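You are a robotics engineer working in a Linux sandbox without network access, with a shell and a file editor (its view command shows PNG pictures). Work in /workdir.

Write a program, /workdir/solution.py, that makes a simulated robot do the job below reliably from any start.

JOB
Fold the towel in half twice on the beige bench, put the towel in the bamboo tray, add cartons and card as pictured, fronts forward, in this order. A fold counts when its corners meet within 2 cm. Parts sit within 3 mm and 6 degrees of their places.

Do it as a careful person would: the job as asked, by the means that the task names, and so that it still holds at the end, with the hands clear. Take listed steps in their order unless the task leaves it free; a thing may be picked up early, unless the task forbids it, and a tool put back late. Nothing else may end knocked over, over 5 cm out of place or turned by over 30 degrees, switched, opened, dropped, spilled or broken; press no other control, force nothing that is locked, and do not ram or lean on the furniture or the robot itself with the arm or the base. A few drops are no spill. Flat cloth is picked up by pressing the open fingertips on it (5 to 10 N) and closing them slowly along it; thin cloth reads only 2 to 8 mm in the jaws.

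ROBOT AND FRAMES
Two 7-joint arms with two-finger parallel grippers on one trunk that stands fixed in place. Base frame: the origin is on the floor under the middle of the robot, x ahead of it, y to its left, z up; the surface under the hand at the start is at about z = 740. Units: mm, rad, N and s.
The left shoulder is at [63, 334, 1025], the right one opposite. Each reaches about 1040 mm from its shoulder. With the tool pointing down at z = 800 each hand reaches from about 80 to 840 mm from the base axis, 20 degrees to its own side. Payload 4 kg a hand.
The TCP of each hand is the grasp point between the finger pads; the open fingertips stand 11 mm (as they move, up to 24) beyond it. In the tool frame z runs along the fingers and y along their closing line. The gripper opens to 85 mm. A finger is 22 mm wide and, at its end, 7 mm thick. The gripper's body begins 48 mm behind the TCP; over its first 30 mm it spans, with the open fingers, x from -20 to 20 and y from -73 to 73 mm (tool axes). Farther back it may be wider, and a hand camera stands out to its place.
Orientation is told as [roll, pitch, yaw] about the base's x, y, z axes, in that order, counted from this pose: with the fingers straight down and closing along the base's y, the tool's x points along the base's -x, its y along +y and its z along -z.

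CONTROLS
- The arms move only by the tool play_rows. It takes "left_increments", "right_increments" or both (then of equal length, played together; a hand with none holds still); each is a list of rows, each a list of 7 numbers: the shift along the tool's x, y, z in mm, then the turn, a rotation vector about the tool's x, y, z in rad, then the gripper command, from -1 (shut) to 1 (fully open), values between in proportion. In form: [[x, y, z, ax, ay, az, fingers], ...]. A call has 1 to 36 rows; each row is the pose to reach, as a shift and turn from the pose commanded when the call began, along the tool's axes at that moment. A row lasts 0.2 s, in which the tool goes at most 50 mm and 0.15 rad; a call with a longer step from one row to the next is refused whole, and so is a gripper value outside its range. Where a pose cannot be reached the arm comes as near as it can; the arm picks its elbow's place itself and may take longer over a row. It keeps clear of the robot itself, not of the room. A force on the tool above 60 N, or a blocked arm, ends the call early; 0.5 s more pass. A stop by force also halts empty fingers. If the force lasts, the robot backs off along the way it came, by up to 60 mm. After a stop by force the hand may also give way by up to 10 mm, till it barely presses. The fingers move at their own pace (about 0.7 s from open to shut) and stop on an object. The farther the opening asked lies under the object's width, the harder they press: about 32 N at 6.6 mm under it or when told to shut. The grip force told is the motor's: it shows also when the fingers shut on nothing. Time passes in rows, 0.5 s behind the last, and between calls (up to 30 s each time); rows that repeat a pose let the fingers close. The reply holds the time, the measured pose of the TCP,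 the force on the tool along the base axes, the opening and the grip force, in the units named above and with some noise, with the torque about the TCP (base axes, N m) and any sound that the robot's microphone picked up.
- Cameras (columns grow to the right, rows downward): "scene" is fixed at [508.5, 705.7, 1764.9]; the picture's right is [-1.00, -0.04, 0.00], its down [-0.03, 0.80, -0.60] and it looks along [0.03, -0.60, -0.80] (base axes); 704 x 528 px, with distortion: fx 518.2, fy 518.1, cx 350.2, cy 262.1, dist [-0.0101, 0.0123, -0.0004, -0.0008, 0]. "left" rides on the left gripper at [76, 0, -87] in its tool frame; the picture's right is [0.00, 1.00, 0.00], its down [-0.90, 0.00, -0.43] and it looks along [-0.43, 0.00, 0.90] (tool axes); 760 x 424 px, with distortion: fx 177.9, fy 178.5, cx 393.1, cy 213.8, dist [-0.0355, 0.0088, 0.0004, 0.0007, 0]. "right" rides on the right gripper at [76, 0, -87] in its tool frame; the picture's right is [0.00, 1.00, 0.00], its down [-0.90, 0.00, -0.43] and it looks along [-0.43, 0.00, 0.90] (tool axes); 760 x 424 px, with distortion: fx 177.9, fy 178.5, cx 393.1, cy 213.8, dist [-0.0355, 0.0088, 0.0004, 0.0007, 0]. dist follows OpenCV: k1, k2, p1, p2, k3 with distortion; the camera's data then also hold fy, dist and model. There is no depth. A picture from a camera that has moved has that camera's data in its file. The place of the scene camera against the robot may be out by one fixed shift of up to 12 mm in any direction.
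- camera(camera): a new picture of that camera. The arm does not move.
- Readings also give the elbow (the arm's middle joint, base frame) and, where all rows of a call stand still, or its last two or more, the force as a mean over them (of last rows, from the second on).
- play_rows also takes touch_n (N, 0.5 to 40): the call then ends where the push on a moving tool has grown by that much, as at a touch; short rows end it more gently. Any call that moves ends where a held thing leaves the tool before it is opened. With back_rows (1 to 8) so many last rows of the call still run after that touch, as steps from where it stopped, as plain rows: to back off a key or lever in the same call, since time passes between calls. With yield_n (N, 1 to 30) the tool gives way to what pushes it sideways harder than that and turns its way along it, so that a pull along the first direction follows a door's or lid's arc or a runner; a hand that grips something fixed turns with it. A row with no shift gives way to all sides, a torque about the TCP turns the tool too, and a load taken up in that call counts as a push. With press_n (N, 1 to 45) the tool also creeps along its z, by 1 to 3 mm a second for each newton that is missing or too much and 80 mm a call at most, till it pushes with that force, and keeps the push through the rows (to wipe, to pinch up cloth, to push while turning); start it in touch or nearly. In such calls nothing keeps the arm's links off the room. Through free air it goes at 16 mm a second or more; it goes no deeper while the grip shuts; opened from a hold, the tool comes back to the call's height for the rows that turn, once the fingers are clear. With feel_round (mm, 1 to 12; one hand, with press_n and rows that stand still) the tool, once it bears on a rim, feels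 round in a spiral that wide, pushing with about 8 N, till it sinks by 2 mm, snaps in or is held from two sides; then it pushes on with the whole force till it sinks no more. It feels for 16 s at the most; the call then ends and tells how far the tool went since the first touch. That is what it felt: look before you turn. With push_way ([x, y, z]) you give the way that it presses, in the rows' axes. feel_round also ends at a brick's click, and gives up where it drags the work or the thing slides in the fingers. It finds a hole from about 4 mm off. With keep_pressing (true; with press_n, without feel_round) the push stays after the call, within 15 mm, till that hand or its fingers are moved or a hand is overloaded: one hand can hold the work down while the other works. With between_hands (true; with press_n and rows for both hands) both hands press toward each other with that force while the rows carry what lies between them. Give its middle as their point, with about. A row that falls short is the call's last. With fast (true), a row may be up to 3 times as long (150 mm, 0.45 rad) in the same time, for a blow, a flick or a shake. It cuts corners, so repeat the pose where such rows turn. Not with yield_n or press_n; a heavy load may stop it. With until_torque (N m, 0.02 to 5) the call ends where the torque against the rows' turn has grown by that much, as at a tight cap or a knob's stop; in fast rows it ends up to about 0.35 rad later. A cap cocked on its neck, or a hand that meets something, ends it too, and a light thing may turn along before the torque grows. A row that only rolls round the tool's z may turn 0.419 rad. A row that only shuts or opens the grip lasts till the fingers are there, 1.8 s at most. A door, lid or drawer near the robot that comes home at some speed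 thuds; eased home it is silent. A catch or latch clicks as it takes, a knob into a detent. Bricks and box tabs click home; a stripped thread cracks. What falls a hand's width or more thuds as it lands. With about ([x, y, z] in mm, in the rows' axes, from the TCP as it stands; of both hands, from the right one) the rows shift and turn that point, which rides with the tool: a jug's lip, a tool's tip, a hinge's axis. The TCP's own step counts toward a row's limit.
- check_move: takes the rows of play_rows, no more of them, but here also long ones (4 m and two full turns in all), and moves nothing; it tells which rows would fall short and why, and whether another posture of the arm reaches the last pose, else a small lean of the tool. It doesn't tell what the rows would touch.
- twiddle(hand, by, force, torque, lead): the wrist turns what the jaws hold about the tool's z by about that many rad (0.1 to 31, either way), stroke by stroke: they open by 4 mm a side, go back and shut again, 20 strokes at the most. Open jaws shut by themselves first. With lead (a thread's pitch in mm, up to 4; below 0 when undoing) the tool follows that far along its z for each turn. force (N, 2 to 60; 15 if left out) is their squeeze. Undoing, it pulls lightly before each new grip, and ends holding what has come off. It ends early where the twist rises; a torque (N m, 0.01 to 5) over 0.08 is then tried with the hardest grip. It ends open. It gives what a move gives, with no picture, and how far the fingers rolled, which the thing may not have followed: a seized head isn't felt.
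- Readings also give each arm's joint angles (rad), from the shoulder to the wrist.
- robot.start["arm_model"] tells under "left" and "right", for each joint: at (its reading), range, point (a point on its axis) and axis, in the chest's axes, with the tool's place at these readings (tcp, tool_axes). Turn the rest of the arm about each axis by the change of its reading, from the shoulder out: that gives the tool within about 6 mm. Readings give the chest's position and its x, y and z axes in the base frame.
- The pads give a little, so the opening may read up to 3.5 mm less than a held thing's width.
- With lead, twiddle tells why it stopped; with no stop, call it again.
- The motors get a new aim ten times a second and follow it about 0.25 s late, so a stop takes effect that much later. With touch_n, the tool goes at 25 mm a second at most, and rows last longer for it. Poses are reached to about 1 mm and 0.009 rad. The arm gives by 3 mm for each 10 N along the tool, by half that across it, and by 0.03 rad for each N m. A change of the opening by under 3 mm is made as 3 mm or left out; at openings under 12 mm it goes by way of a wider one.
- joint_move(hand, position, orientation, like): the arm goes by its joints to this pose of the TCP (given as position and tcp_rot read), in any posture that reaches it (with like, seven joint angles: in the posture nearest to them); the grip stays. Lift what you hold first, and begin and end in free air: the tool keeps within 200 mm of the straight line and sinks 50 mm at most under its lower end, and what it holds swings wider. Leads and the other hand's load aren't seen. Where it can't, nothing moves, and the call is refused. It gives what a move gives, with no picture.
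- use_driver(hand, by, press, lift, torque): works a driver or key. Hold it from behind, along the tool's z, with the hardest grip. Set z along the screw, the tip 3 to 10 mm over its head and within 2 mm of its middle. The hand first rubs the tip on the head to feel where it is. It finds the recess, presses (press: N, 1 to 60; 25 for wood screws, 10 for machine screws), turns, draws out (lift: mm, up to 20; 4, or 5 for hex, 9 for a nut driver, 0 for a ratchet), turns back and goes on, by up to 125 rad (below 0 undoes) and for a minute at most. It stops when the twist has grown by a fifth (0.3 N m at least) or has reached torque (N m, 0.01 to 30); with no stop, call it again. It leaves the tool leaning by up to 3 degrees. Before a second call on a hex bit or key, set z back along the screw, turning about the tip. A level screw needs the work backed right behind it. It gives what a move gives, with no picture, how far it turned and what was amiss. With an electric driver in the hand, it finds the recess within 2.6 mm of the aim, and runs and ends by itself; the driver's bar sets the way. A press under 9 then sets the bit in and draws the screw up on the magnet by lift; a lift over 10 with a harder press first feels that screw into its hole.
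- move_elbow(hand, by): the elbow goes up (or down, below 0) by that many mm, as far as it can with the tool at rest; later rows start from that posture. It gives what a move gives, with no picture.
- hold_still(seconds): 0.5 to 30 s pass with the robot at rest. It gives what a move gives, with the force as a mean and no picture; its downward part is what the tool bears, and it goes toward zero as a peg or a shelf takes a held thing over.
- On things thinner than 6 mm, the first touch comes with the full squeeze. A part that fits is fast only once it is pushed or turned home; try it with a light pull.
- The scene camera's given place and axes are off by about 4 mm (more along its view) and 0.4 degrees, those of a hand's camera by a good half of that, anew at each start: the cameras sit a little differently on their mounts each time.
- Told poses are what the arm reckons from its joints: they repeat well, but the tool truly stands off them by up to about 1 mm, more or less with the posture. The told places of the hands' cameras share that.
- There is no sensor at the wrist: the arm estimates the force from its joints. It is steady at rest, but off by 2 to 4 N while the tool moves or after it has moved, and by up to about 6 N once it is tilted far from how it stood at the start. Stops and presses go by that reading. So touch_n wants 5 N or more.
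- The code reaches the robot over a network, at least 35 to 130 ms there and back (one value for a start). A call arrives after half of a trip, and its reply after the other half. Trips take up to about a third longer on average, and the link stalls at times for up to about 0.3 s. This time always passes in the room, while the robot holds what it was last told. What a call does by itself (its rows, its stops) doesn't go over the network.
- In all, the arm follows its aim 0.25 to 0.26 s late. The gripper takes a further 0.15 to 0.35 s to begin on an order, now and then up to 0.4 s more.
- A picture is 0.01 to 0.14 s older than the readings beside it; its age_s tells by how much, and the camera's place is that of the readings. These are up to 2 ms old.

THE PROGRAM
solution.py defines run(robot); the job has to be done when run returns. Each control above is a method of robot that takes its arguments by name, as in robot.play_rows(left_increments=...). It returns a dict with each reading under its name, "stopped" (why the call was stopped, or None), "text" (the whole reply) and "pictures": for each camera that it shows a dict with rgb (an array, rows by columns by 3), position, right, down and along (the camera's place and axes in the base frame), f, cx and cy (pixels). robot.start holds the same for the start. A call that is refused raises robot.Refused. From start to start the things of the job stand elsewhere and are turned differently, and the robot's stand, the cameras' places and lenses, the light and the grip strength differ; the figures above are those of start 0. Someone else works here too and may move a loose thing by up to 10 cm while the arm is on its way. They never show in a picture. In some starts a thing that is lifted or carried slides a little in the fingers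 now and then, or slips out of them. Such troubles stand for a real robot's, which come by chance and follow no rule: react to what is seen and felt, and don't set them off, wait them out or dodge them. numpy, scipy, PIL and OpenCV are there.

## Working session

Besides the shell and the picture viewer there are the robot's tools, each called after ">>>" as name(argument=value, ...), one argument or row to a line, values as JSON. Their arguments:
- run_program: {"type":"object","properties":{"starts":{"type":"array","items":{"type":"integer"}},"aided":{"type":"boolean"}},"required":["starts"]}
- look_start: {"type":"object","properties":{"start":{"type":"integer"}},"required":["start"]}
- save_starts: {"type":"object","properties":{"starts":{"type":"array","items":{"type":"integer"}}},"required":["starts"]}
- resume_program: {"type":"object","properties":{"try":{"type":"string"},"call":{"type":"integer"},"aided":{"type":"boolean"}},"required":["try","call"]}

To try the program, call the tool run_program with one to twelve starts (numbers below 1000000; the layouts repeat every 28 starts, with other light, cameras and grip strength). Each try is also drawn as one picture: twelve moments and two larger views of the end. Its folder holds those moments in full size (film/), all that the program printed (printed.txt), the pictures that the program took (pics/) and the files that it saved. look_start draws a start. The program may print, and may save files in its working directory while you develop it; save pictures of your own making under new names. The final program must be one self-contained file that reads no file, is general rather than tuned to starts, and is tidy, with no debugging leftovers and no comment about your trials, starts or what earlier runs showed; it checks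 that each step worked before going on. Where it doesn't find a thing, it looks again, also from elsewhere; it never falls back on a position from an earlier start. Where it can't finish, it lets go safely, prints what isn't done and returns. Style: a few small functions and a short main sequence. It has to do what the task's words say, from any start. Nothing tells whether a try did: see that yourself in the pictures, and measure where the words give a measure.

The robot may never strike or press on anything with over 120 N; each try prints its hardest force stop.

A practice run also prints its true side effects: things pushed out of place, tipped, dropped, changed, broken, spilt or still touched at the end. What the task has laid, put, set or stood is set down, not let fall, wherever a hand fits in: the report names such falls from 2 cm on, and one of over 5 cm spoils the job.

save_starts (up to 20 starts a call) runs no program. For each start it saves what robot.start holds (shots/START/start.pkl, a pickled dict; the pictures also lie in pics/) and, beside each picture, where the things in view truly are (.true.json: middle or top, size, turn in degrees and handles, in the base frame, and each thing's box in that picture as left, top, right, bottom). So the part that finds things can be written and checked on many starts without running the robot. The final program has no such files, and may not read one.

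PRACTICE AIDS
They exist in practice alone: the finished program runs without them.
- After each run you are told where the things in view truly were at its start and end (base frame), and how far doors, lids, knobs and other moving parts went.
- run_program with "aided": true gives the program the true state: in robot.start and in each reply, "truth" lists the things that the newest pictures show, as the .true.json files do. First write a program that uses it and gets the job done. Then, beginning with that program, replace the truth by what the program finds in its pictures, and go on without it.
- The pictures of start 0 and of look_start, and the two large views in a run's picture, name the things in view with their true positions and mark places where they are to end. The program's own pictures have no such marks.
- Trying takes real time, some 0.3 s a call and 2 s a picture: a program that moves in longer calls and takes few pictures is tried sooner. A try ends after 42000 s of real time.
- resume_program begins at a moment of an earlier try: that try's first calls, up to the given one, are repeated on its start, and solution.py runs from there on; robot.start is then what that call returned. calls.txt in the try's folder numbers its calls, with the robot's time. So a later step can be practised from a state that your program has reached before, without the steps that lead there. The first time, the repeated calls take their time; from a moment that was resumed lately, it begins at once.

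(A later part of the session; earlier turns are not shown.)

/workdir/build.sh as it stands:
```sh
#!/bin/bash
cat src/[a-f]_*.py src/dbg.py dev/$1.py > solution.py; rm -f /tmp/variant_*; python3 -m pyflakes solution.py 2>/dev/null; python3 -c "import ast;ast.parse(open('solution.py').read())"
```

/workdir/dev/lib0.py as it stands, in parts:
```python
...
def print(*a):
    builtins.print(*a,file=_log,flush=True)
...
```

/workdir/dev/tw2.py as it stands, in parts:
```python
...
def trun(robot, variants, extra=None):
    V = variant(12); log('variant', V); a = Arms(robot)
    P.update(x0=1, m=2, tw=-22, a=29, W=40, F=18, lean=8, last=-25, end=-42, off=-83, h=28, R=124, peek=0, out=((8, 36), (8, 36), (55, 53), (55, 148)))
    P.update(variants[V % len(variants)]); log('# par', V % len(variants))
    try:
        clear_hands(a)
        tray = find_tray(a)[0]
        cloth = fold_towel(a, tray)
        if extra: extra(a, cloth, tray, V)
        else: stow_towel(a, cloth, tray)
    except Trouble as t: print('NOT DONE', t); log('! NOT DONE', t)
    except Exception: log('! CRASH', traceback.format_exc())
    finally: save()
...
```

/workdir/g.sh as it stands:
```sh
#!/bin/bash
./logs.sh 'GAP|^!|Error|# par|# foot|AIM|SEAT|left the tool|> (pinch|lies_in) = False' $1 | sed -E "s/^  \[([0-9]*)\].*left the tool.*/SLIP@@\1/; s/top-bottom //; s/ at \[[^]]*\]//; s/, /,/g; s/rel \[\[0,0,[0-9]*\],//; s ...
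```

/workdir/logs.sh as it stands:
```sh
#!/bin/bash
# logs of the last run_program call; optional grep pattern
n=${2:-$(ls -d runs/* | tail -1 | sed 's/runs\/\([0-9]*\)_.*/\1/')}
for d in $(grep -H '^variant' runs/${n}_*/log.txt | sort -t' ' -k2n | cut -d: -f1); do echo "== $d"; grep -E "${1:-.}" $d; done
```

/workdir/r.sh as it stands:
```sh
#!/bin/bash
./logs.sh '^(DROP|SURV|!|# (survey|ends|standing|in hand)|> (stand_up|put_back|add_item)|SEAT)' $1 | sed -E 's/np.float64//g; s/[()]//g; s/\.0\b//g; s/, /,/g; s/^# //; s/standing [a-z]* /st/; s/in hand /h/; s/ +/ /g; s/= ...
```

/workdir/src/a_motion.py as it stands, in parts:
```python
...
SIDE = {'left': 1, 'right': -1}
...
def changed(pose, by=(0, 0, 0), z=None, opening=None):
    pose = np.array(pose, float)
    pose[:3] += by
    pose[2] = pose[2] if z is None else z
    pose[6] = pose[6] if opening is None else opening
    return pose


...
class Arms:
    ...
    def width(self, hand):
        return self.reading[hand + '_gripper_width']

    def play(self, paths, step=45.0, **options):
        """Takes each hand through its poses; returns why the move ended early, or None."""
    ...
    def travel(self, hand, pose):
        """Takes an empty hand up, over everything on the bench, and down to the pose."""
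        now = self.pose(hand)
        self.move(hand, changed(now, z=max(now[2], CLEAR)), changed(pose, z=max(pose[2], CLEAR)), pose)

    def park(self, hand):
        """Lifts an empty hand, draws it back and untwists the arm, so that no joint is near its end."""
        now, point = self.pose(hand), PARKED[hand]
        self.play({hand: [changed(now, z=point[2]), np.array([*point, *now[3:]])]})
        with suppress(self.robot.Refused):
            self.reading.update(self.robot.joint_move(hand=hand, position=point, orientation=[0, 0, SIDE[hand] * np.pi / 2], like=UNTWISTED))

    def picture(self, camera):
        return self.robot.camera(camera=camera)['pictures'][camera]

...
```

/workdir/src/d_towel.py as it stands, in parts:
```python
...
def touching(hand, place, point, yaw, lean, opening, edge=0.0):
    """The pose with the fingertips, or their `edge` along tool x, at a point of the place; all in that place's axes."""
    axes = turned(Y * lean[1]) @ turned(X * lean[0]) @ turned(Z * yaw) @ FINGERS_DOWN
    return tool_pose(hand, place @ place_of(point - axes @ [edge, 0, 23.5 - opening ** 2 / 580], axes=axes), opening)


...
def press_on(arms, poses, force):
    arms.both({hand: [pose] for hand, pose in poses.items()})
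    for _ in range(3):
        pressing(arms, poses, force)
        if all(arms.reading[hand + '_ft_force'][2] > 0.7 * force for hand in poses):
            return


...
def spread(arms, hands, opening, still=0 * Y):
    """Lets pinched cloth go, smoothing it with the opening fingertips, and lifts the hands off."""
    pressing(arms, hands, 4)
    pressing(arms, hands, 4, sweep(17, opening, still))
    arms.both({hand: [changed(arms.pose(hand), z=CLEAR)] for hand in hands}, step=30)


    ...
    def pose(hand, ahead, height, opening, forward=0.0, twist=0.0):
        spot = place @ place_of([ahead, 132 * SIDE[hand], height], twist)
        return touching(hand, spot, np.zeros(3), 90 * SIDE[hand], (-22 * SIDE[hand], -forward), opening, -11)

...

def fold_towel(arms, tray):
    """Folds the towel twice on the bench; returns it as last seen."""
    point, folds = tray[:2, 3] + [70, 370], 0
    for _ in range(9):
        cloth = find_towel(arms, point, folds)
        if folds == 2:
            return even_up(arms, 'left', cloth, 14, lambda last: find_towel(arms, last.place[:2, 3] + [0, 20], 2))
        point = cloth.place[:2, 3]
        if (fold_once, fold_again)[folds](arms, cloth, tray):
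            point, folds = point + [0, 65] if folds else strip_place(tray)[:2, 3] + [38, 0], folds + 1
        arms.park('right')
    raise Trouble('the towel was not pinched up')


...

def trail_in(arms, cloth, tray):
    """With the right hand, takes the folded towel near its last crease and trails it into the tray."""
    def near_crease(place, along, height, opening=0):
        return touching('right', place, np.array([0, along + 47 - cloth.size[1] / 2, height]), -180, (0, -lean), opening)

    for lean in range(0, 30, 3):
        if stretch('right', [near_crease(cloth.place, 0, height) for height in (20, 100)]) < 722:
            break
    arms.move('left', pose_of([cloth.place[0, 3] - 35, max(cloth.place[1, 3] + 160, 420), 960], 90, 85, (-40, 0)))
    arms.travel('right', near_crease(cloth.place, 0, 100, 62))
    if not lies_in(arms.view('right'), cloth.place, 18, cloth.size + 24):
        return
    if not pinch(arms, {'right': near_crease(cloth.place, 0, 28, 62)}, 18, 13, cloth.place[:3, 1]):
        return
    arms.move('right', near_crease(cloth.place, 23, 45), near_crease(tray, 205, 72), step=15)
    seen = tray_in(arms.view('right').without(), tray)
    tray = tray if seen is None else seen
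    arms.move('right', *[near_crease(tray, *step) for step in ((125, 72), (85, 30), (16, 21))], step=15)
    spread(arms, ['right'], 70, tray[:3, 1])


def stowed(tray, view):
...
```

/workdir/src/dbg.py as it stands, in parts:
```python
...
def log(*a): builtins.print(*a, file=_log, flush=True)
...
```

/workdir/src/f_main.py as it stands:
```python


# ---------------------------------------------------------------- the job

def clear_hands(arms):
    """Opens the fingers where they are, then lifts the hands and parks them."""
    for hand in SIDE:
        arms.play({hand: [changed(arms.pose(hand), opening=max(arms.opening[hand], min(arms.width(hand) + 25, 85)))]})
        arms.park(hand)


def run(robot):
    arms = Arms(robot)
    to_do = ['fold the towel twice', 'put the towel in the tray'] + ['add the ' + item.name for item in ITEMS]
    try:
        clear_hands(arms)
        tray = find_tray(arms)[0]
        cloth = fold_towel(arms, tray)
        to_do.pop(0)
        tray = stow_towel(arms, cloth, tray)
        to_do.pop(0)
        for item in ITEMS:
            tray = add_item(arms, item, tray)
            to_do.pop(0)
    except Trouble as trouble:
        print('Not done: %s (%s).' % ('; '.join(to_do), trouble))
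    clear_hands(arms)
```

>>> resume_program(
  try="051_start1002",
  call=63,
  aided=true,
)

```text
start 1002: the program ran to its end; ended at 149 s after 13 calls; force stops 0; side effects: none; picture: runs/057_start1002/film.png
truly, at the start (base frame, mm): towel middle [567.0, 288.0, 743.0], its own corners [[367.0, 386.0, 745.0], [468.0, 89.0, 743.0], [768.0, 192.0, 743.0], [667.0, 488.0, 743.0]], 100% lying open; beige bench top [715.0, 120.0, 740.0], turned -90.0 degrees; bamboo tray top [473.0, -102.0, 745.0], turned -90.0 degrees; price card middle [448.0, -255.0, 776.0], turned 164.0 degrees; small cream carton middle [695.0, -156.0, 785.0], turned 4.0 degrees; large wash carton middle [575.0, -275.0, 807.0], turned 112.0 degrees; price card rest middle [448.0, -255.0, 751.0], turned 164.0 degrees; bamboo tray middle [494.0, -102.0, 755.0], turned -90.0 degrees; leaflet middle [927.0, 36.0, 873.0], turned -87.0 degrees
truly, at the end (base frame, mm): towel middle [473.0, -104.0, 757.0], its own corners [[550.0, -38.0, 748.0], [542.0, -27.0, 769.0], [547.0, -22.0, 759.0], [555.0, -30.0, 753.0]], 26% lying open; beige bench top [715.0, 120.0, 740.0], turned -90.0 degrees; bamboo tray top [473.0, -102.0, 745.0], turned -90.0 degrees; price card middle [448.0, -255.0, 776.0], turned 164.0 degrees; small cream carton middle [695.0, -156.0, 785.0], turned 4.0 degrees; large wash carton middle [575.0, -275.0, 807.0], turned 112.0 degrees; bamboo tray middle [494.0, -102.0, 755.0], turned -90.0 degrees; price card rest middle [448.0, -255.0, 751.0], turned 164.0 degrees
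base top 781.0 gap 16 [[-8, 11], [-3, 16], [5, 8]] mid [ 2. -0.] None
pat top 780.0 gap 16 [[-8, 11], [-3, 16], [5, 8]] mid [ 1. -3.] None
```

```bash
cd /workdir; python3 - <<'E'
p='src/d_towel.py'; s=open(p).read()
s=s.replace('''    spread(arms, ['right'], 70, tray[:3, 1])
''','''    spread(arms, ['right'], 70, tray[:3, 1])
    pat_down(arms, tray)
''').replace('''def trail_in''','''def pat_down(arms, tray):
    """Flattens the ridge that the pinch has left in the towel."""
    ridge = touching('right', tray, np.array([0, -28, 45]), -90, (0, 0), 30)
    arms.travel('right', changed(ridge, by=Z * 25))
    press_on(arms, {'right': ridge}, 10)


def trail_in''').replace('''def fold_towel''','''def attempt(step, arms, cloth, tray):
    """Does a step with the towel; if the cloth is lost or a hand is stopped, lets go and tells that it did not work."""
    try:
        return step(arms, cloth, tray)
    except Trouble:
        arms.clear()
        return False


def fold_towel''').replace("if (fold_once, fold_again)[folds](arms, cloth, tray):","if attempt((fold_once, fold_again)[folds], arms, cloth, tray):").replace("        trail_in(arms, cloth, tray)\n","        attempt(trail_in, arms, cloth, tray)\n")
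open(p,'w').write(s)
p='src/f_main.py'; s=open(p).read()
a=s.index('def clear_hands'); b=s.index('def run')
s=(s[:a]+s[b:]).replace('clear_hands(arms)','arms.clear()')
open(p,'w').write(s)
p='src/a_motion.py'; s=open(p).read()
s=s.replace('''    def picture(self''','''    def clear(self):
        """Opens the fingers where they are, then lifts the hands and parks them."""
        for hand in SIDE:
            self.play({hand: [changed(self.pose(hand), opening=max(self.opening[hand], min(self.width(hand) + 25, 85)))]})
        for hand in SIDE:
            self.park(hand)

    def picture(self''')
open(p,'w').write(s)
E
sed -i 's/clear_hands(a)/a.clear()/' dev/tw2.py dev/drop.py; ./build.sh full; cat src/f_main.py; grep -n clear_hands solution.py
```

```text
# ---------------------------------------------------------------- the job

def run(robot):
    arms = Arms(robot)
    to_do = ['fold the towel twice', 'put the towel in the tray'] + ['add the ' + item.name for item in ITEMS]
    try:
        arms.clear()
        tray = find_tray(arms)[0]
        cloth = fold_towel(arms, tray)
        to_do.pop(0)
        tray = stow_towel(arms, cloth, tray)
        to_do.pop(0)
        for item in ITEMS:
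            tray = add_item(arms, item, tray)
            to_do.pop(0)
    except Trouble as trouble:
        print('Not done: %s (%s).' % ('; '.join(to_do), trouble))
    arms.clear()
```

>>> run_program(
  starts=[680,681,682,683,684,685,686,687,688,689,690,691],
  aided=true,
)

```text
start 680: the program ran to its end; ended at 330 s after 187 calls; force stops 0; side effects: none; picture: runs/058_start680/film.png
truly, at the start (base frame, mm): towel middle [609.0, 125.0, 743.0], its own corners [[422.0, 245.0, 745.0], [487.0, -62.0, 743.0], [798.0, 7.0, 743.0], [731.0, 312.0, 743.0]], 100% lying open; beige bench top [765.0, -30.0, 740.0], turned -90.0 degrees; bamboo tray top [523.0, -252.0, 745.0], turned -90.0 degrees; price card middle [487.0, -408.0, 776.0], turned 180.0 degrees; small cream carton middle [753.0, -345.0, 785.0], turned -110.0 degrees; large wash carton middle [617.0, -409.0, 807.0], turned -164.0 degrees; price card rest middle [487.0, -408.0, 751.0], turned 180.0 degrees; bamboo tray middle [544.0, -252.0, 755.0], turned -90.0 degrees; header card middle [765.0, -689.0, 841.0], turned 0.0 degrees
truly, at the end (base frame, mm): towel middle [520.0, -250.0, 757.0], its own corners [[590.0, -173.0, 748.0], [594.0, -184.0, 766.0], [593.0, -170.0, 759.0], [597.0, -170.0, 753.0]], 27% lying open; beige bench top [765.0, -30.0, 740.0], turned -90.0 degrees; bamboo tray top [523.0, -252.0, 745.0], turned -90.0 degrees; price card middle [405.0, -252.0, 777.0], turned -90.0 degrees; small cream carton middle [660.0, -209.0, 791.0], turned -90.0 degrees; large wash carton middle [660.0, -301.0, 813.0], turned -90.0 degrees; price card rest middle [487.0, -408.0, 751.0], turned 179.0 degrees; bamboo tray middle [544.0, -252.0, 755.0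], turned -90.0 degrees

start 681: the program ran to its end; ended at 245 s after 142 calls; force stops 0; side effects: none; picture: runs/058_start681/film.png
truly, at the start (base frame, mm): towel middle [494.0, 117.0, 743.0], its own corners [[324.0, 260.0, 745.0], [350.0, -53.0, 743.0], [667.0, -24.0, 743.0], [638.0, 288.0, 743.0]], 100% lying open; beige bench top [665.0, -80.0, 740.0], turned -90.0 degrees; bamboo tray top [423.0, -302.0, 745.0], turned -90.0 degrees; price card middle [330.0, -455.0, 776.0], turned -166.0 degrees; small cream carton middle [513.0, -485.0, 785.0], turned -134.0 degrees; large wash carton middle [638.0, -426.0, 807.0], turned 122.0 degrees; price card rest middle [330.0, -455.0, 751.0], turned -166.0 degrees; bamboo tray middle [444.0, -302.0, 755.0], turned -90.0 degrees; header card middle [665.0, -739.0, 841.0], turned 0.0 degrees
truly, at the end (base frame, mm): towel middle [423.0, -299.0, 757.0], its own corners [[496.0, -220.0, 748.0], [486.0, -218.0, 770.0], [483.0, -212.0, 760.0], [494.0, -218.0, 754.0]], 26% lying open; beige bench top [665.0, -80.0, 740.0], turned -90.0 degrees; bamboo tray top [423.0, -302.0, 745.0], turned -90.0 degrees; price card middle [306.0, -301.0, 777.0], turned -90.0 degrees; small cream carton middle [560.0, -259.0, 791.0], turned -90.0 degrees; large wash carton middle [560.0, -352.0, 813.0], turned -90.0 degrees; price card rest middle [330.0, -455.0, 751.0], turned -167.0 degrees; bamboo tray middle [444.0, -302.0, 755.0], turned -90.0 degrees; header card middle [665.0, -739.0, 841.0], turned 0.0 degrees

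start 682: the program ran to its end; ended at 239 s after 132 calls; force stops 0; side effects: none; picture: runs/058_start682/film.png
truly, at the start (base frame, mm): towel middle [507.0, 238.0, 743.0], its own corners [[329.0, 371.0, 745.0], [373.0, 60.0, 743.0], [687.0, 107.0, 743.0], [641.0, 416.0, 743.0]], 100% lying open; beige bench top [665.0, 120.0, 740.0], turned -90.0 degrees; bamboo tray top [423.0, -102.0, 745.0], turned -90.0 degrees; price card middle [334.0, -291.0, 776.0], turned 174.0 degrees; small cream carton middle [667.0, -275.0, 785.0], turned 3.0 degrees; large wash carton middle [585.0, -337.0, 807.0], turned 108.0 degrees; price card rest middle [334.0, -291.0, 751.0], turned 174.0 degrees; bamboo tray middle [444.0, -102.0, 755.0], turned -90.0 degrees; header card middle [665.0, -539.0, 841.0], turned 0.0 degrees; lane divider middle [665.0, -580.0, 798.0], turned 0.0 degrees; card rest middle [665.0, -560.0, 755.0], turned 0.0 degrees; leaflet middle [868.0, -73.0, 873.0], turned -83.0 degrees
truly, at the end (base frame, mm): towel middle [424.0, -106.0, 757.0], its own corners [[492.0, -28.0, 748.0], [499.0, -39.0, 766.0], [497.0, -24.0, 759.0], [499.0, -24.0, 753.0]], 26% lying open; beige bench top [665.0, 120.0, 740.0], turned -90.0 degrees; price card middle [306.0, -103.0, 777.0], turned -90.0 degrees; small cream carton middle [560.0, -60.0, 791.0], turned -90.0 degrees; large wash carton middle [560.0, -152.0, 813.0], turned -90.0 degrees; header card middle [665.0, -539.0, 841.0], turned 0.0 degrees; price card rest middle [335.0, -291.0, 751.0], turned 176.0 degrees; new bud box middle [580.0, -685.0, 778.0], turned -86.0 degrees; lane divider middle [665.0, -580.0, 798.0], turned 0.0 degrees; card rest middle [665.0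, -560.0, 755.0], turned 0.0 degrees; new bud box middle [668.0, -685.0, 778.0], turned 93.0 degrees

start 683: the program ran to its end; ended at 255 s after 151 calls; force stops 0; side effects: none; picture: runs/058_start683/film.png
truly, at the start (base frame, mm): towel middle [515.0, 68.0, 743.0], its own corners [[356.0, 223.0, 745.0], [359.0, -91.0, 743.0], [677.0, -85.0, 743.0], [672.0, 227.0, 743.0]], 100% lying open; beige bench top [715.0, -80.0, 740.0], turned -90.0 degrees; bamboo tray top [473.0, -302.0, 745.0], turned -90.0 degrees; price card middle [369.0, -469.0, 776.0], turned 176.0 degrees; small cream carton middle [708.0, -384.0, 785.0], turned 146.0 degrees; large wash carton middle [447.0, -531.0, 807.0], turned -180.0 degrees; price card rest middle [369.0, -469.0, 751.0], turned 176.0 degrees; bamboo tray middle [494.0, -302.0, 755.0], turned -90.0 degrees; header card middle [715.0, -739.0, 841.0], turned 0.0 degrees
truly, at the end (base frame, mm): towel middle [473.0, -300.0, 757.0], its own corners [[545.0, -227.0, 748.0], [551.0, -237.0, 768.0], [548.0, -222.0, 759.0], [553.0, -226.0, 753.0]], 26% lying open; beige bench top [715.0, -80.0, 740.0], turned -90.0 degrees; bamboo tray top [473.0, -302.0, 745.0], turned -90.0 degrees; price card middle [356.0, -303.0, 777.0], turned -90.0 degrees; small cream carton middle [610.0, -259.0, 791.0], turned -90.0 degrees; large wash carton middle [610.0, -351.0, 813.0], turned -90.0 degrees; price card rest middle [369.0, -469.0, 751.0], turned 175.0 degrees; bamboo tray middle [493.0, -302.0, 755.0], turned -90.0 degrees; header card middle [715.0, -739.0, 841.0], turned 0.0 degrees

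start 684: the program ran to its end; ended at 258 s after 144 calls; force stops 0; side effects: none; picture: runs/058_start684/film.png
truly, at the start (base frame, mm): towel middle [493.0, 146.0, 743.0], its own corners [[363.0, 326.0, 745.0], [312.0, 16.0, 743.0], [627.0, -33.0, 743.0], [675.0, 276.0, 743.0]], 100% lying open; beige bench top [665.0, -30.0, 740.0], turned -90.0 degrees; bamboo tray top [423.0, -252.0, 745.0], turned -90.0 degrees; price card middle [341.0, -418.0, 776.0], turned -166.0 degrees; small cream carton middle [630.0, -483.0, 785.0], turned 64.0 degrees; large wash carton middle [448.0, -439.0, 807.0], turned 95.0 degrees; price card rest middle [341.0, -418.0, 751.0], turned -166.0 degrees; bamboo tray middle [444.0, -252.0, 755.0], turned -90.0 degrees; header card middle [665.0, -689.0, 841.0], turned 0.0 degrees; lane divider middle [665.0, -730.0, 798.0], turned 0.0 degrees
truly, at the end (base frame, mm): towel middle [422.0, -250.0, 759.0], its own corners [[494.0, -175.0, 748.0], [499.0, -186.0, 766.0], [499.0, -173.0, 759.0], [502.0, -175.0, 753.0]], 25% lying open; beige bench top [665.0, -30.0, 740.0], turned -90.0 degrees; bamboo tray top [423.0, -252.0, 745.0], turned -90.0 degrees; price card middle [306.0, -253.0, 777.0], turned -90.0 degrees; small cream carton middle [561.0, -211.0, 791.0], turned -90.0 degrees; large wash carton middle [560.0, -302.0, 813.0], turned -90.0 degrees; price card rest middle [341.0, -418.0, 751.0], turned -166.0 degrees; header card middle [665.0, -689.0, 841.0], turned 0.0 degrees; bamboo tray middle [444.0, -252.0, 755.0], turned -90.0 degrees; lane divider middle [665.0, -730.0, 798.0], turned 0.0 degrees; card rest middle [665.0, -710.0, 755.0], turned 0.0 degrees

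start 685: the program ran to its end; ended at 282 s after 161 calls; force stops 0; side effects: none; picture: runs/058_start685/film.png
truly, at the start (base frame, mm): towel middle [494.0, 181.0, 743.0], its own corners [[353.0, 353.0, 745.0], [321.0, 41.0, 743.0], [638.0, 10.0, 743.0], [668.0, 322.0, 743.0]], 100% lying open; beige bench top [665.0, 70.0, 740.0], turned -90.0 degrees; bamboo tray top [423.0, -152.0, 745.0], turned -90.0 degrees; price card middle [344.0, -312.0, 776.0], turned -177.0 degrees; small cream carton middle [633.0, -309.0, 785.0], turned -91.0 degrees; large wash carton middle [457.0, -330.0, 807.0], turned 172.0 degrees; price card rest middle [344.0, -312.0, 751.0], turned -177.0 degrees; bamboo tray middle [444.0, -152.0, 755.0], turned -90.0 degrees; header card middle [665.0, -589.0, 841.0], turned 0.0 degrees
truly, at the end (base frame, mm): towel middle [423.0, -150.0, 757.0], its own corners [[493.0, -73.0, 748.0], [494.0, -80.0, 767.0], [494.0, -68.0, 759.0], [499.0, -69.0, 753.0]], 25% lying open; beige bench top [665.0, 70.0, 740.0], turned -90.0 degrees; bamboo tray top [423.0, -152.0, 745.0], turned -90.0 degrees; price card middle [304.0, -152.0, 777.0], turned -90.0 degrees; header card middle [665.0, -589.0, 841.0], turned 0.0 degrees; price card rest middle [344.0, -311.0, 751.0], turned -176.0 degrees; new bud box middle [580.0, -735.0, 778.0], turned -86.0 degrees; card rest middle [665.0, -610.0, 755.0], turned 0.0 degrees; new bud box middle [668.0, -735.0, 778.0], turned 93.0 degrees

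start 686: the program ran to its end; ended at 269 s after 153 calls; force stops 0; side effects: none; picture: runs/058_start686/film.png
truly, at the start (base frame, mm): towel middle [747.0, 225.0, 743.0], its own corners [[573.0, 363.0, 745.0], [608.0, 51.0, 743.0], [923.0, 89.0, 743.0], [887.0, 399.0, 743.0]], 100% lying open; beige bench top [865.0, 70.0, 740.0], turned -90.0 degrees; bamboo tray top [623.0, -152.0, 745.0], turned -90.0 degrees; price card middle [521.0, -297.0, 776.0], turned -176.0 degrees; small cream carton middle [690.0, -330.0, 785.0], turned 152.0 degrees; large wash carton middle [504.0, -381.0, 807.0], turned 176.0 degrees; price card rest middle [521.0, -297.0, 751.0], turned -176.0 degrees; bamboo tray middle [644.0, -152.0, 755.0], turned -90.0 degrees
truly, at the end (base frame, mm): towel middle [617.0, -150.0, 757.0], its own corners [[687.0, -73.0, 748.0], [695.0, -85.0, 766.0], [693.0, -70.0, 759.0], [694.0, -71.0, 753.0]], 26% lying open; beige bench top [865.0, 70.0, 740.0], turned -90.0 degrees; bamboo tray top [623.0, -152.0, 745.0], turned -90.0 degrees; price card middle [505.0, -152.0, 777.0], turned -89.0 degrees; small cream carton middle [759.0, -108.0, 791.0], turned -89.0 degrees; large wash carton middle [760.0, -201.0, 813.0], turned -90.0 degrees; price card rest middle [521.0, -297.0, 751.0], turned -176.0 degrees

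start 687: the program ran to its end; ended at 494 s after 347 calls; force stops 0; side effects: none; picture: runs/058_start687/film.png
truly, at the start (base frame, mm): towel middle [677.0, 185.0, 743.0], its own corners [[532.0, 354.0, 745.0], [508.0, 41.0, 743.0], [825.0, 18.0, 743.0], [847.0, 330.0, 743.0]], 100% lying open; beige bench top [865.0, 20.0, 740.0], turned -90.0 degrees; bamboo tray top [623.0, -202.0, 745.0], turned -90.0 degrees; price card middle [544.0, -380.0, 776.0], turned -177.0 degrees; small cream carton middle [765.0, -378.0, 785.0], turned -124.0 degrees; large wash carton middle [665.0, -380.0, 807.0], turned -45.0 degrees
truly, at the end (base frame, mm): towel middle [619.0, -198.0, 757.0], its own corners [[689.0, -122.0, 748.0], [690.0, -127.0, 769.0], [690.0, -115.0, 760.0], [696.0, -119.0, 753.0]], 26% lying open; beige bench top [865.0, 20.0, 740.0], turned -90.0 degrees; bamboo tray top [623.0, -202.0, 745.0], turned -90.0 degrees; price card middle [504.0, -201.0, 777.0], turned -90.0 degrees; small cream carton middle [760.0, -160.0, 791.0], turned -90.0 degrees; large wash carton middle [760.0, -252.0, 813.0], turned -90.0 degrees; price card rest middle [544.0, -380.0, 751.0], turned -178.0 degrees

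start 688: the program ran to its end; ended at 267 s after 158 calls; force stops 0; side effects: none; picture: runs/058_start688/film.png
truly, at the start (base frame, mm): towel middle [487.0, 307.0, 743.0], its own corners [[293.0, 415.0, 745.0], [377.0, 113.0, 743.0], [683.0, 201.0, 743.0], [597.0, 501.0, 743.0]], 100% lying open; beige bench top [665.0, 120.0, 740.0], turned -90.0 degrees; bamboo tray top [423.0, -102.0, 745.0], turned -90.0 degrees; price card middle [314.0, -299.0, 776.0], turned 179.0 degrees; small cream carton middle [660.0, -176.0, 785.0], turned -142.0 degrees; large wash carton middle [526.0, -267.0, 807.0], turned 1.0 degrees; bamboo tray middle [444.0, -102.0, 755.0], turned -90.0 degrees; price card rest middle [314.0, -299.0, 751.0], turned 179.0 degrees; header card middle [665.0, -539.0, 841.0], turned 0.0 degrees
truly, at the end (base frame, mm): towel middle [422.0, -101.0, 757.0], its own corners [[493.0, -25.0, 748.0], [497.0, -34.0, 767.0], [494.0, -20.0, 759.0], [499.0, -22.0, 753.0]], 26% lying open; beige bench top [665.0, 120.0, 740.0], turned -90.0 degrees; bamboo tray top [423.0, -102.0, 745.0], turned -90.0 degrees; price card middle [305.0, -101.0, 777.0], turned -90.0 degrees; small cream carton middle [560.0, -61.0, 791.0], turned -90.0 degrees; large wash carton middle [560.0, -151.0, 813.0], turned -90.0 degrees; header card middle [665.0, -539.0, 841.0], turned 0.0 degrees; price card rest middle [315.0, -299.0, 751.0], turned -179.0 degrees; new bud box middle [580.0, -685.0, 778.0], turned -86.0 degrees; lane divider middle [665.0, -580.0, 798.0], turned 0.0 degrees; card rest middle [665.0, -560.0, 755.0], turned 0.0 degrees; new bud box middle [668.0, -685.0, 778.0], turned 93.0 degrees

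start 689: the program ran to its end; ended at 250 s after 142 calls; force stops 0; side effects: none; picture: runs/058_start689/film.png
truly, at the start (base frame, mm): towel middle [606.0, 210.0, 743.0], its own corners [[485.0, 396.0, 745.0], [419.0, 89.0, 743.0], [730.0, 25.0, 743.0], [794.0, 331.0, 743.0]], 100% lying open; beige bench top [765.0, 70.0, 740.0], turned -90.0 degrees; bamboo tray top [523.0, -152.0, 745.0], turned -90.0 degrees; price card middle [428.0, -338.0, 776.0], turned 175.0 degrees; small cream carton middle [555.0, -330.0, 785.0], turned 86.0 degrees; large wash carton middle [639.0, -322.0, 807.0], turned 101.0 degrees; bamboo tray middle [544.0, -152.0, 755.0], turned -90.0 degrees; price card rest middle [428.0, -338.0, 751.0], turned 175.0 degrees; leaflet middle [926.0, -24.0, 873.0], turned -75.0 degrees
truly, at the end (base frame, mm): towel middle [522.0, -150.0, 758.0], its own corners [[596.0, -74.0, 748.0], [590.0, -73.0, 771.0], [589.0, -68.0, 760.0], [600.0, -72.0, 753.0]], 25% lying open; beige bench top [765.0, 70.0, 740.0], turned -90.0 degrees; bamboo tray top [523.0, -152.0, 745.0], turned -90.0 degrees; price card middle [404.0, -151.0, 777.0], turned -90.0 degrees; small cream carton middle [660.0, -109.0, 791.0], turned -90.0 degrees; large wash carton middle [660.0, -201.0, 813.0], turned -90.0 degrees; price card rest middle [428.0, -339.0, 751.0], turned 174.0 degrees; header card middle [765.0, -589.0, 841.0], turned 0.0 degrees; new bud box middle [680.0, -735.0, 778.0], turned -86.0 degrees

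start 690: the program ran to its end; ended at 271 s after 164 calls; force stops 0; side effects: none; picture: runs/058_start690/film.png
truly, at the start (base frame, mm): towel middle [516.0, 166.0, 743.0], its own corners [[350.0, 314.0, 745.0], [367.0, 0.0, 743.0], [684.0, 20.0, 743.0], [665.0, 332.0, 743.0]], 100% lying open; beige bench top [715.0, 70.0, 740.0], turned -90.0 degrees; bamboo tray top [473.0, -152.0, 745.0], turned -90.0 degrees; price card middle [388.0, -304.0, 776.0], turned -175.0 degrees; small cream carton middle [583.0, -331.0, 785.0], turned 16.0 degrees; large wash carton middle [489.0, -341.0, 807.0], turned 11.0 degrees; price card rest middle [388.0, -304.0, 751.0], turned -175.0 degrees; bamboo tray middle [494.0, -152.0, 755.0], turned -90.0 degrees; header card middle [715.0, -589.0, 841.0], turned 0.0 degrees; card rest middle [715.0, -610.0, 755.0], turned 0.0 degrees; leaflet middle [869.0, -140.0, 873.0], turned -104.0 degrees
truly, at the end (base frame, mm): towel middle [470.0, -152.0, 757.0], its own corners [[542.0, -75.0, 748.0], [543.0, -83.0, 767.0], [541.0, -70.0, 759.0], [548.0, -73.0, 753.0]], 26% lying open; beige bench top [715.0, 70.0, 740.0], turned -90.0 degrees; bamboo tray top [473.0, -152.0, 745.0], turned -90.0 degrees; price card middle [354.0, -153.0, 777.0], turned -90.0 degrees; small cream carton middle [610.0, -110.0, 791.0], turned -90.0 degrees; large wash carton middle [611.0, -201.0, 813.0], turned -90.0 degrees; price card rest middle [388.0, -305.0, 751.0], turned -176.0 degrees; header card middle [715.0, -589.0, 841.0], turned 0.0 degrees; new bud box middle [630.0, -735.0, 778.0], turned -86.0 degrees; lane divider middle [715.0, -630.0, 798.0], turned 0.0 degrees; card rest middle [715.0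, -610.0, 755.0], turned 0.0 degrees

start 691: the program ran to its end; ended at 330 s after 198 calls; force stops 0; side effects: none; picture: runs/058_start691/film.png
truly, at the start (base frame, mm): towel middle [540.0, 141.0, 743.0], its own corners [[372.0, 287.0, 745.0], [393.0, -26.0, 743.0], [710.0, -3.0, 743.0], [687.0, 309.0, 743.0]], 100% lying open; beige bench top [715.0, -30.0, 740.0], turned -90.0 degrees; bamboo tray top [473.0, -252.0, 745.0], turned -90.0 degrees; price card middle [424.0, -411.0, 776.0], turned 173.0 degrees; small cream carton middle [551.0, -434.0, 785.0], turned -160.0 degrees; large wash carton middle [384.0, -480.0, 807.0], turned 98.0 degrees; price card rest middle [424.0, -411.0, 751.0], turned 173.0 degrees; bamboo tray middle [494.0, -252.0, 755.0], turned -90.0 degrees; header card middle [715.0, -689.0, 841.0], turned 0.0 degrees; lane divider middle [715.0, -730.0, 798.0], turned 0.0 degrees; card rest middle [715.0, -710.0, 755.0], turned 0.0 degrees
truly, at the end (base frame, mm): towel middle [468.0, -249.0, 757.0], its own corners [[539.0, -171.0, 748.0], [541.0, -181.0, 766.0], [542.0, -168.0, 759.0], [547.0, -170.0, 753.0]], 26% lying open; beige bench top [715.0, -30.0, 740.0], turned -90.0 degrees; bamboo tray top [473.0, -252.0, 745.0], turned -90.0 degrees; price card middle [355.0, -253.0, 777.0], turned -90.0 degrees; small cream carton middle [610.0, -210.0, 791.0], turned -90.0 degrees; large wash carton middle [610.0, -302.0, 813.0], turned -90.0 degrees; price card rest middle [424.0, -409.0, 751.0], turned 174.0 degrees; bamboo tray middle [494.0, -252.0, 755.0], turned -90.0 degrees; header card middle [715.0, -689.0, 841.0], turned 0.0 degrees
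```

```bash
cd /workdir; n=$(ls runs | tail -1 | cut -c1-3); ./g.sh $n | sed -E 's/(step [0-9]+ )\1+/\1/g; s/ st [0-9]+ [^ ]*//'; grep -h "CARD slide" runs/$n*/log.txt | awk '{print $3"/"$5}' | sort | uniq -c | tr '\n' ';'; grep -h "GAP tray" runs/$n*/log.txt | awk '{print $NF}' | tr '\n' ' '
```

```text
683 1 [7,7,7] [6,6,5] fold2 15 [3,-4,25],[-2,10,15],[6,7,8] step 14 tray 15 [6,-10,28],[3,5,19],[8,1,13] step 14 b[0,2,46] tilt 1 OK[0,2,0] p[-1,1,47] tilt 1 OK[0,2,1] y[-1,2,46] y[0,5,45] y[0,1,45] tilt 3 OK[2,0,1] tilt 3 
691 1 [7,5,7] [7,7,4] fold2 17 [3,-9,22],[0,8,14],[7,7,7] step 16 fold2 13 [5,-4,22],[1,8,14],[7,7,7] step 11 tray 13 [2,-10,26],[3,3,19],[8,1,13] step 14 b[0,3,46] tilt 1 OK[0,1,0] ! carry the pink carton has slid in the fingers SEAT pink False [-60,-224,-5] yaw -160 SLIP_238 ! carry stopped in row 5 (right hand): the held thing left the tool; the commanded pose is now the measured one SEAT pink False [-62,-225,-5] yaw -160 p[-1,2,45] tilt 1 OK[0,1,1] y[0,1,46] y[0,4,46] yaw -91 y[0,-1,46] OK[0,0,1] 
684 1 [5,5,7] [9,5,4] fold2 13 [4,-6,21],[2,7,14],[9,5,7] step 13 tray 13 [5,-11,26],[5,2,19],[8,0,13] step 12 b[1,2,46] tilt 1 OK[0,1,0] p[0,1,46] tilt 1 OK[1,0,1] y[0,1,45] OK[1,0,1] 
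682 1 [5,7,7] [6,7,5] fold2 14 [6,-7,21],[3,7,14],[6,7,8] step 14 tray 14 [6,-10,26],[4,4,19],[6,4,13] step 15 b[-1,1,46] OK[0,1,0] p[0,1,47] yaw -91 tilt 1 OK[0,1,1] y[0,0,45] OK[1,0,1] tilt 2 
690 1 [5,7,7] [6,9,5] fold2 16 [2,-5,21],[-4,10,15],[5,9,8] step 15 fold2 13 [2,-1,22],[-4,10,14],[4,8,8] step 11 tray 14 [1,-8,27],[-1,6,19],[6,2,13] step 13 b[1,3,44] tilt 1 OK[1,2,0] p[0,2,45] tilt 1 OK[0,2,1] y[0,0,45] OK[-1,0,1] tilt 3 
687 1 [4,7,7] [7,7,4] fold2 15 [1,5,26],[-5,14,15],[7,7,7] step 6 tray 12 [1,-5,29],[1,7,20],[7,3,13] step 12 b[0,0,46] tilt 2 b[0,0,46] tilt 4 b[1,-5,48] tilt 3 b[0,-5,48] tilt 7 b[-1,-4,46] tilt 5 b[-5,-7,48] tilt 9 b[0,-6,46] tilt 7 b[0,-7,48] tilt 11 b[0,-15,48] tilt 12 b[1,-9,48] tilt 11 b[-1,-14,46] tilt 12 b[1,-14,48] tilt 13 b[0,-10,48] tilt 14 ! insert the blue carton does not go into its seat SEAT blue False [-78,-142,-6] yaw -45 ! carry the blue carton has slid in the fingers ! stand_up the blue carton has slid in the fingers SEAT blue False [-80,-146,-6] yaw -44 SEAT blue False [-220,260,-6] yaw -160 b[1,1,46] OK[0,1,0] p[0,2,47] OK[1,1,1] y[1,2,46] tilt 1 OK[-1,2,1] tilt 3 
688 1 [4,8,7] [5,8,5] fold2 15 [3,-4,22],[-3,10,14],[5,8,8] step 14 tray 14 [4,-9,27],[1,5,19],[6,3,13] step 14 ! carry the blue carton has slid in the fingers SEAT blue False [-34,-114,-6] yaw 1 b[0,2,46] tilt 1 OK[0,2,0] p[0,0,46] tilt 1 OK[0,0,1] y[0,2,46] OK[1,2,1] 
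680 1 [8,6,7] [5,7,5] fold2 17 [3,-10,21],[-1,7,15],[6,6,8] step 16 fold2 14 [4,-6,22],[-1,7,14],[6,7,8] step 12 tray 14 [5,-11,26],[3,3,19],[7,3,13] step 14 b[1,3,46] tilt 1 OK[0,2,0] SLIP_210 ! carry stopped in row 5 (right hand): the held thing left the tool; the commanded pose is now the measured one SEAT pink False [103,-128,-5] yaw -109 ! carry the pink carton is not seen in the fingers ! stand_up the pink carton is not seen in the fingers SEAT pink False [99,-127,-5] yaw -108 p[1,1,47] tilt 1 OK[0,2,1] y[-1,2,46] OK[0,1,1] 
681 1 [5,10,7] [1,8,5] fold2 22 [-6,12,24],[-11,19,14],[1,9,8] step 3 tray 15 [-11,2,30],[-13,8,20],[-2,2,14] step 4 b[0,3,46] tilt 1 OK[0,1,0] p[0,2,46] tilt 1 OK[0,2,1] y[0,2,46] OK[1,2,1] tilt 2 
686 1 [4,8,7] [7,8,4] fold2 14 [8,-2,22],[1,10,14],[8,8,7] step 11 tray 15 [8,-12,26],[6,3,19],[8,2,13] step 16 b[-3,3,48] OK[0,2,0] p[-4,2,46] tilt 1 OK[-1,3,1] yaw -89 y[0,1,46] tilt 1 OK[1,1,1] yaw -89 
685 1 [8,8,7] [5,8,5] fold2 14 [1,-5,22],[0,9,14],[5,8,7] step 14 SLIP_115 > lies_in = False tray 14 [2,-5,22],[1,9,14],[6,8,7] fold2 14 [2,-5,22],[1,9,14],[6,8,7] tray 12 [0,-7,27],[1,5,19],[5,4,13] step 12 b[1,2,44] tilt 1 OK[0,1,0] p[0,2,44] tilt 1 OK[1,1,1] y[0,1,47] OK[-1,1,1] tilt 3 
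689 1 [5,10,7] [7,8,4] fold2 21 [-3,12,26],[-9,19,14],[7,9,7] step 3 tray 12 [-6,1,31],[-7,6,20],[4,2,13] step 4 b[0,1,48] tilt 1 OK[0,2,0] p[0,2,45] tilt 1 OK[0,2,1] y[-1,1,45] OK[-1,2,1] tilt 2 
      9 -1/-0.0;      2 -1/-1.0;      3 -1/0.0;      1 -1/1.0;      4 -2/-0.0;      1 -2/-1.0;      1 -2/0.0;      1 -3/0.0;     14 0/-0.0;      4 0/-1.0;      5 0/0.0;      1 0/1.0;     12 1/-0.0;      4 1/-1.0;      3 1/0.0;      1 2/-0.0;      1 2/-1.0;      1 4/3.0;      1 4/4.0;      1 5/4.0;780.0 774.0 776.0 781.0 780.0 774.0 779.0 784.0 782.0 779.0 777.0 777.0 777.0 
```

```bash
cd /workdir; grep -nE "^(AIM|SEAT|SURV|!|> (pick|examine|survey|put_back|stand_up|carry)|FIT (seen|pick|surv|stand)|  true)|pic .*(aim|insert|carry|survey|pick)" runs/058_start687/log.txt | cut -c1-150 | sed -E 's/np.float64//g' | awk 'NR<=46 || NR>128' | head -100; echo; grep -nE "^(SURV|!|> (pick|examine|survey)|FIT (seen|pick|surv|stand))" runs/058_start680/log.txt | grep pink | cut -c1-150
```

```text
110:FIT standing:blue 1.00 1.3
112:> examine blue = (blue,<664.6,-381.3,739.9|-44.8>)
113:  true [665.0, -380.0, 807.0] -45.0
116:  pic 16 right view:pick
120:FIT pick:blue 0.99 0.8
121:> pick blue = <-31.6,0.0,119.7|180.0>
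124:  pic 17 right view:carry
125:FIT seen_in_hand:carry:blue 0.86 8.5
127:> carry blue = None
128:  pic 18 right view:aim
129:FIT seen_in_hand:aim:blue 0.92 8.4
132:  pic 19 right view:aim
133:FIT seen_in_hand:aim:blue 0.83 19.5
136:  pic 20 right view:aim
137:FIT seen_in_hand:aim:blue 0.94 19.3
140:  pic 21 right view:aim
141:FIT seen_in_hand:aim:blue 0.80 19.7
145:AIM blue [0, 0, 46] yaw -90.0 tilt 2
147:  pic 22 right view:insert
148:FIT seen_in_hand:insert:blue 0.81 8.8
150:  pic 23 right view:aim
151:FIT seen_in_hand:aim:blue 0.95 4.8
154:  pic 24 right view:aim
155:FIT seen_in_hand:aim:blue 0.92 21.0
158:  pic 25 right view:aim
159:FIT seen_in_hand:aim:blue 0.81 21.0
162:  pic 26 right view:aim
163:FIT seen_in_hand:aim:blue 0.80 6.2
167:AIM blue [0, 0, 46] yaw -90.0 tilt 4
169:  pic 27 right view:insert
170:FIT seen_in_hand:insert:blue 0.87 7.6
172:  pic 28 right view:aim
173:FIT seen_in_hand:aim:blue 0.90 8.5
176:  pic 29 right view:aim
177:FIT seen_in_hand:aim:blue 0.82 6.5
180:  pic 30 right view:aim
181:FIT seen_in_hand:aim:blue 0.86 8.8
184:  pic 31 right view:aim
185:FIT seen_in_hand:aim:blue 0.84 17.3
189:AIM blue [1, -5, 48] yaw -90.0 tilt 3
191:  pic 32 right view:insert
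192:FIT seen_in_hand:insert:blue 0.83 18.0
194:  pic 33 right view:aim
195:FIT seen_in_hand:aim:blue 0.93 10.2
198:  pic 34 right view:aim
199:FIT seen_in_hand:aim:blue 0.87 10.3
367:  pic 72 right view:insert
368:FIT seen_in_hand:insert:blue 0.69 10.1
370:  pic 73 right view:aim
371:FIT seen_in_hand:aim:blue 0.60 9.8
374:  pic 74 right view:aim
375:FIT seen_in_hand:aim:blue 0.70 9.2
378:  pic 75 right view:aim
379:FIT seen_in_hand:aim:blue 0.65 10.1
382:  pic 76 right view:aim
383:FIT seen_in_hand:aim:blue 0.68 9.5
387:AIM blue [1, -14, 48] yaw -90.0 tilt 13
389:  pic 77 right view:insert
390:FIT seen_in_hand:insert:blue 0.65 6.3
392:  pic 78 right view:aim
393:FIT seen_in_hand:aim:blue 0.63 9.8
396:  pic 79 right view:aim
397:FIT seen_in_hand:aim:blue 0.71 7.3
400:  pic 80 right view:aim
401:FIT seen_in_hand:aim:blue 0.67 8.7
404:  pic 81 right view:aim
405:FIT seen_in_hand:aim:blue 0.60 9.8
409:AIM blue [0, -10, 48] yaw -90.0 tilt 14
411:  pic 82 right view:insert
412:FIT seen_in_hand:insert:blue 0.67 9.8
414:! insert the blue carton does not go into its seat
419:> put_back blue = None
428:SEAT blue False [-78, -142, -6] yaw -45.0 tilt 0
434:FIT survey:blue 0.57 44.8
435:> survey blue = (blue,<678.8,-398.7,751.2|-44.2>)
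436:SURV blue ([44.0, 44.0, 135.0], [676.0, -396.0, 819.0], 3) true [681.0, -395.0, 807.0] 0
442:> pick blue = <-4.1,0.0,107.7|180.0>
445:  pic 86 right view:carry
446:FIT seen_in_hand:carry:blue 0.90 12.5
447:! carry the blue carton has slid in the fingers
448:! stand_up the blue carton has slid in the fingers
450:> put_back blue = None
460:SEAT blue False [-80, -146, -6] yaw -44.0 tilt 0
466:FIT survey:blue 0.59 45.9
467:> survey blue = (blue,<676.9,-402.4,749.0|-43.5>)
468:SURV blue ([44.0, 44.0, 135.0], [675.0, -400.0, 816.0], 3) true [679.0, -399.0, 807.0] 0
474:> pick blue = <-3.5,0.0,107.9|180.0>
477:  pic 90 right view:carry
478:FIT seen_in_hand:carry:blue 0.86 3.0
480:> carry blue = None
483:FIT seen_in_hand:stand_up:blue 0.97 10.6
485:> stand_up blue = None
495:SEAT blue False [-220, 260, -6] yaw -160.0 tilt 0
505:FIT survey:blue 0.97 50.4
506:> survey blue = None
507:SURV blue None true [539.0, 7.0, 807.0] 0
510:FIT standing:blue 1.00 1.1
512:> examine blue = (blue,<539.5,6.3,739.9|-160.1>)
513:  true [539.0, 7.0, 807.0] -160.0
516:  pic 98 right view:pick

174:FIT standing:pink 1.00 0.1
176:> examine pink = (pink,<752.7,-344.4,740.0|-109.6>)
184:FIT pick:pink 1.00 0.2
185:> pick pink = <0.7,0.0,64.2|180.0>
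203:FIT survey:pink 0.82 5.8
204:> survey pink = (pink,<754.6,-335.9,740.6|161.5>)
205:SURV pink ([40.0, 66.0, 90.0], [759.0, -337.0, 785.0], 6) true [763.0, -339.0, 785.0] 0
211:> pick pink = <-5.2,0.0,63.4|180.0>
215:FIT seen_in_hand:carry:pink 0.39 5.8
216:! carry the pink carton is not seen in the fingers
217:! stand_up the pink carton is not seen in the fingers
235:FIT survey:pink 0.91 3.5
236:> survey pink = None
237:SURV pink None true [759.0, -338.0, 785.0] 0
240:FIT standing:pink 1.00 0.1
242:> examine pink = (pink,<758.0,-336.6,740.0|-108.4>)
250:FIT pick:pink 0.99 0.5
251:> pick pink = <-0.2,0.0,64.2|180.0>
255:FIT seen_in_hand:carry:pink 0.83 13.9
259:FIT seen_in_hand:aim:pink 0.85 5.8
263:FIT seen_in_hand:aim:pink 0.84 5.5
269:FIT seen_in_hand:insert:pink 0.64 10.5
```

```bash
cd /workdir; cat > t_bench.py <<'E'
import glob,re,ast,numpy as np
for runs in ((33,40,41,45,46,47,48,52,58),(44,49)):
    R=[]
    for n in runs:
        for d in sorted(glob.glob('runs/%03d_*'%n)):
            L=[l for l in open(d+'/log.txt') if l.startswith('GAP')]
            f=[l for l in L if l.startswith('GAP fold2') and 'rel' in l]; t=[l for l in L if l.startswith('GAP tray') and 'rel' in l]; o=[l for l in L if l.startswith('GAP1')]
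            if not f: continue
            g=lambda l:np.array(ast.literal_eval(re.search(r'rel (\[\[.*\]\])',l)[1]))
            R.append((n,d.split('start')[1],g(f[0]),int(f[0].split()[2]),int(t[-1].split()[2]) if t else -1,re.findall(r'\[[^]]*\]',o[-1])[:2]))
    print(runs,len(R))
    print(' O1y',np.unique([r[2][1,1] for r in R],return_counts=True))
    print(' O2y',np.unique([r[2][2,1] for r in R],return_counts=True))
    for r in R:
        if r[2][1,1]>2: print('  ',r[0],r[1],r[2][1:].tolist(),r[3],r[4],*r[5])
E
python3 t_bench.py
```

```text
(33, 40, 41, 45, 46, 47, 48, 52, 58) 88
 O1y (array([-11, -10,  -9,  -8,  -7,  -6,  -5,  -4,  -3,  -2,  -1,   0,   1,
         2,   3,   4,   5,   6,   7,   8,  10,  12]), array([ 3,  1,  2,  3,  6, 13, 13,  5,  8,  6,  3,  1,  5,  2,  1,  4,  4,
        2,  2,  1,  1,  2]))
 O2y (array([ 4,  6,  7,  8,  9, 10, 11, 12, 13, 14, 15, 16, 18, 19]), array([ 2,  4,  8, 11, 10, 19,  9,  8,  5,  6,  2,  1,  1,  2]))
   33 561 [[3, 3, 24], [-4, 11, 15], [6, 5, 8]] 12 10 [3, 6, 7] [6, 5, 5]
   33 570 [[2, 6, 24], [-2, 14, 15], [6, 7, 8]] 14 12 [4, 7, 7] [6, 7, 5]
   33 571 [[-1, 6, 25], [-7, 15, 15], [5, 7, 8]] 17 9 [6, 8, 7] [5, 7, 5]
   40 576 [[-9, 5, 23], [-11, 14, 14], [5, 7, 8]] 18 14 [4, 8, 7] [4, 6, 5]
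   41 562 [[0, 5, 24], [-4, 11, 14], [5, 9, 8]] 12 9 [6, 10, 7] [4, 8, 5]
   41 587 [[6, 10, 24], [-1, 18, 14], [7, 8, 7]] 18 11 [6, 9, 7] [7, 8, 4]
   45 614 [[2, 4, 22], [-4, 13, 15], [5, 9, 8]] 14 12 [4, 9, 7] [5, 9, 5]
   45 616 [[-2, 4, 22], [-9, 13, 14], [1, 9, 8]] 16 11 [7, 8, 7] [1, 9, 5]
   45 618 [[3, 4, 24], [-1, 13, 14], [6, 9, 7]] 13 13 [8, 9, 7] [6, 10, 4]
   46 625 [[1, 5, 25], [-7, 14, 15], [5, 7, 8]] 16 13 [5, 8, 7] [5, 6, 5]
   46 627 [[-6, 7, 23], [-5, 12, 15], [5, 9, 8]] 13 11 [5, 7, 7] [5, 9, 5]
   46 628 [[0, 4, 25], [-9, 15, 15], [4, 9, 8]] 17 13 [4, 9, 7] [4, 9, 5]
   47 630 [[-1, 8, 25], [-1, 14, 15], [7, 10, 7]] 14 14 [6, 11, 7] [6, 9, 4]
   48 654 [[2, 7, 24], [-8, 16, 15], [6, 8, 8]] 18 11 [4, 8, 7] [6, 7, 5]
   58 681 [[-6, 12, 24], [-11, 19, 14], [1, 9, 8]] 22 15 [5, 10, 7] [1, 8, 5]
   58 687 [[1, 5, 26], [-5, 14, 15], [7, 7, 7]] 15 12 [4, 7, 7] [7, 7, 4]
   58 689 [[-3, 12, 26], [-9, 19, 14], [7, 9, 7]] 21 12 [5, 10, 7] [7, 8, 4]
(44, 49) 24
 O1y (array([-13, -12, -11, -10,  -7,  -6,  -4,  -3,  -2,   4,   5,   8]), array([1, 2, 2, 2, 1, 3, 1, 4, 3, 2, 1, 2]))
 O2y (array([-2, -1,  0,  1,  2,  3,  6,  7,  8,  9, 10, 12, 14]), array([1, 1, 1, 1, 1, 1, 2, 3, 3, 5, 1, 1, 3]))
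   44 608 [[-3, 4, 26], [-3, 9, 15], [5, 10, 8]] 11 10 [8, 11, 7] [4, 10, 4]
   44 610 [[-8, 5, 24], [-4, 7, 15], [5, 14, 7]] 16 17 [9, 14, 7] [4, 13, 4]
   49 660 [[4, 4, 24], [-4, 14, 15], [6, 8, 8]] 15 10 [6, 7, 7] [6, 8, 5]
   49 665 [[-4, 8, 26], [-8, 12, 14], [1, 11, 8]] 14 19 [8, 12, 7] [1, 11, 5]
   49 666 [[-3, 8, 26], [-6, 14, 15], [3, 9, 8]] 15 10 [6, 9, 7] [3, 8, 5]
```

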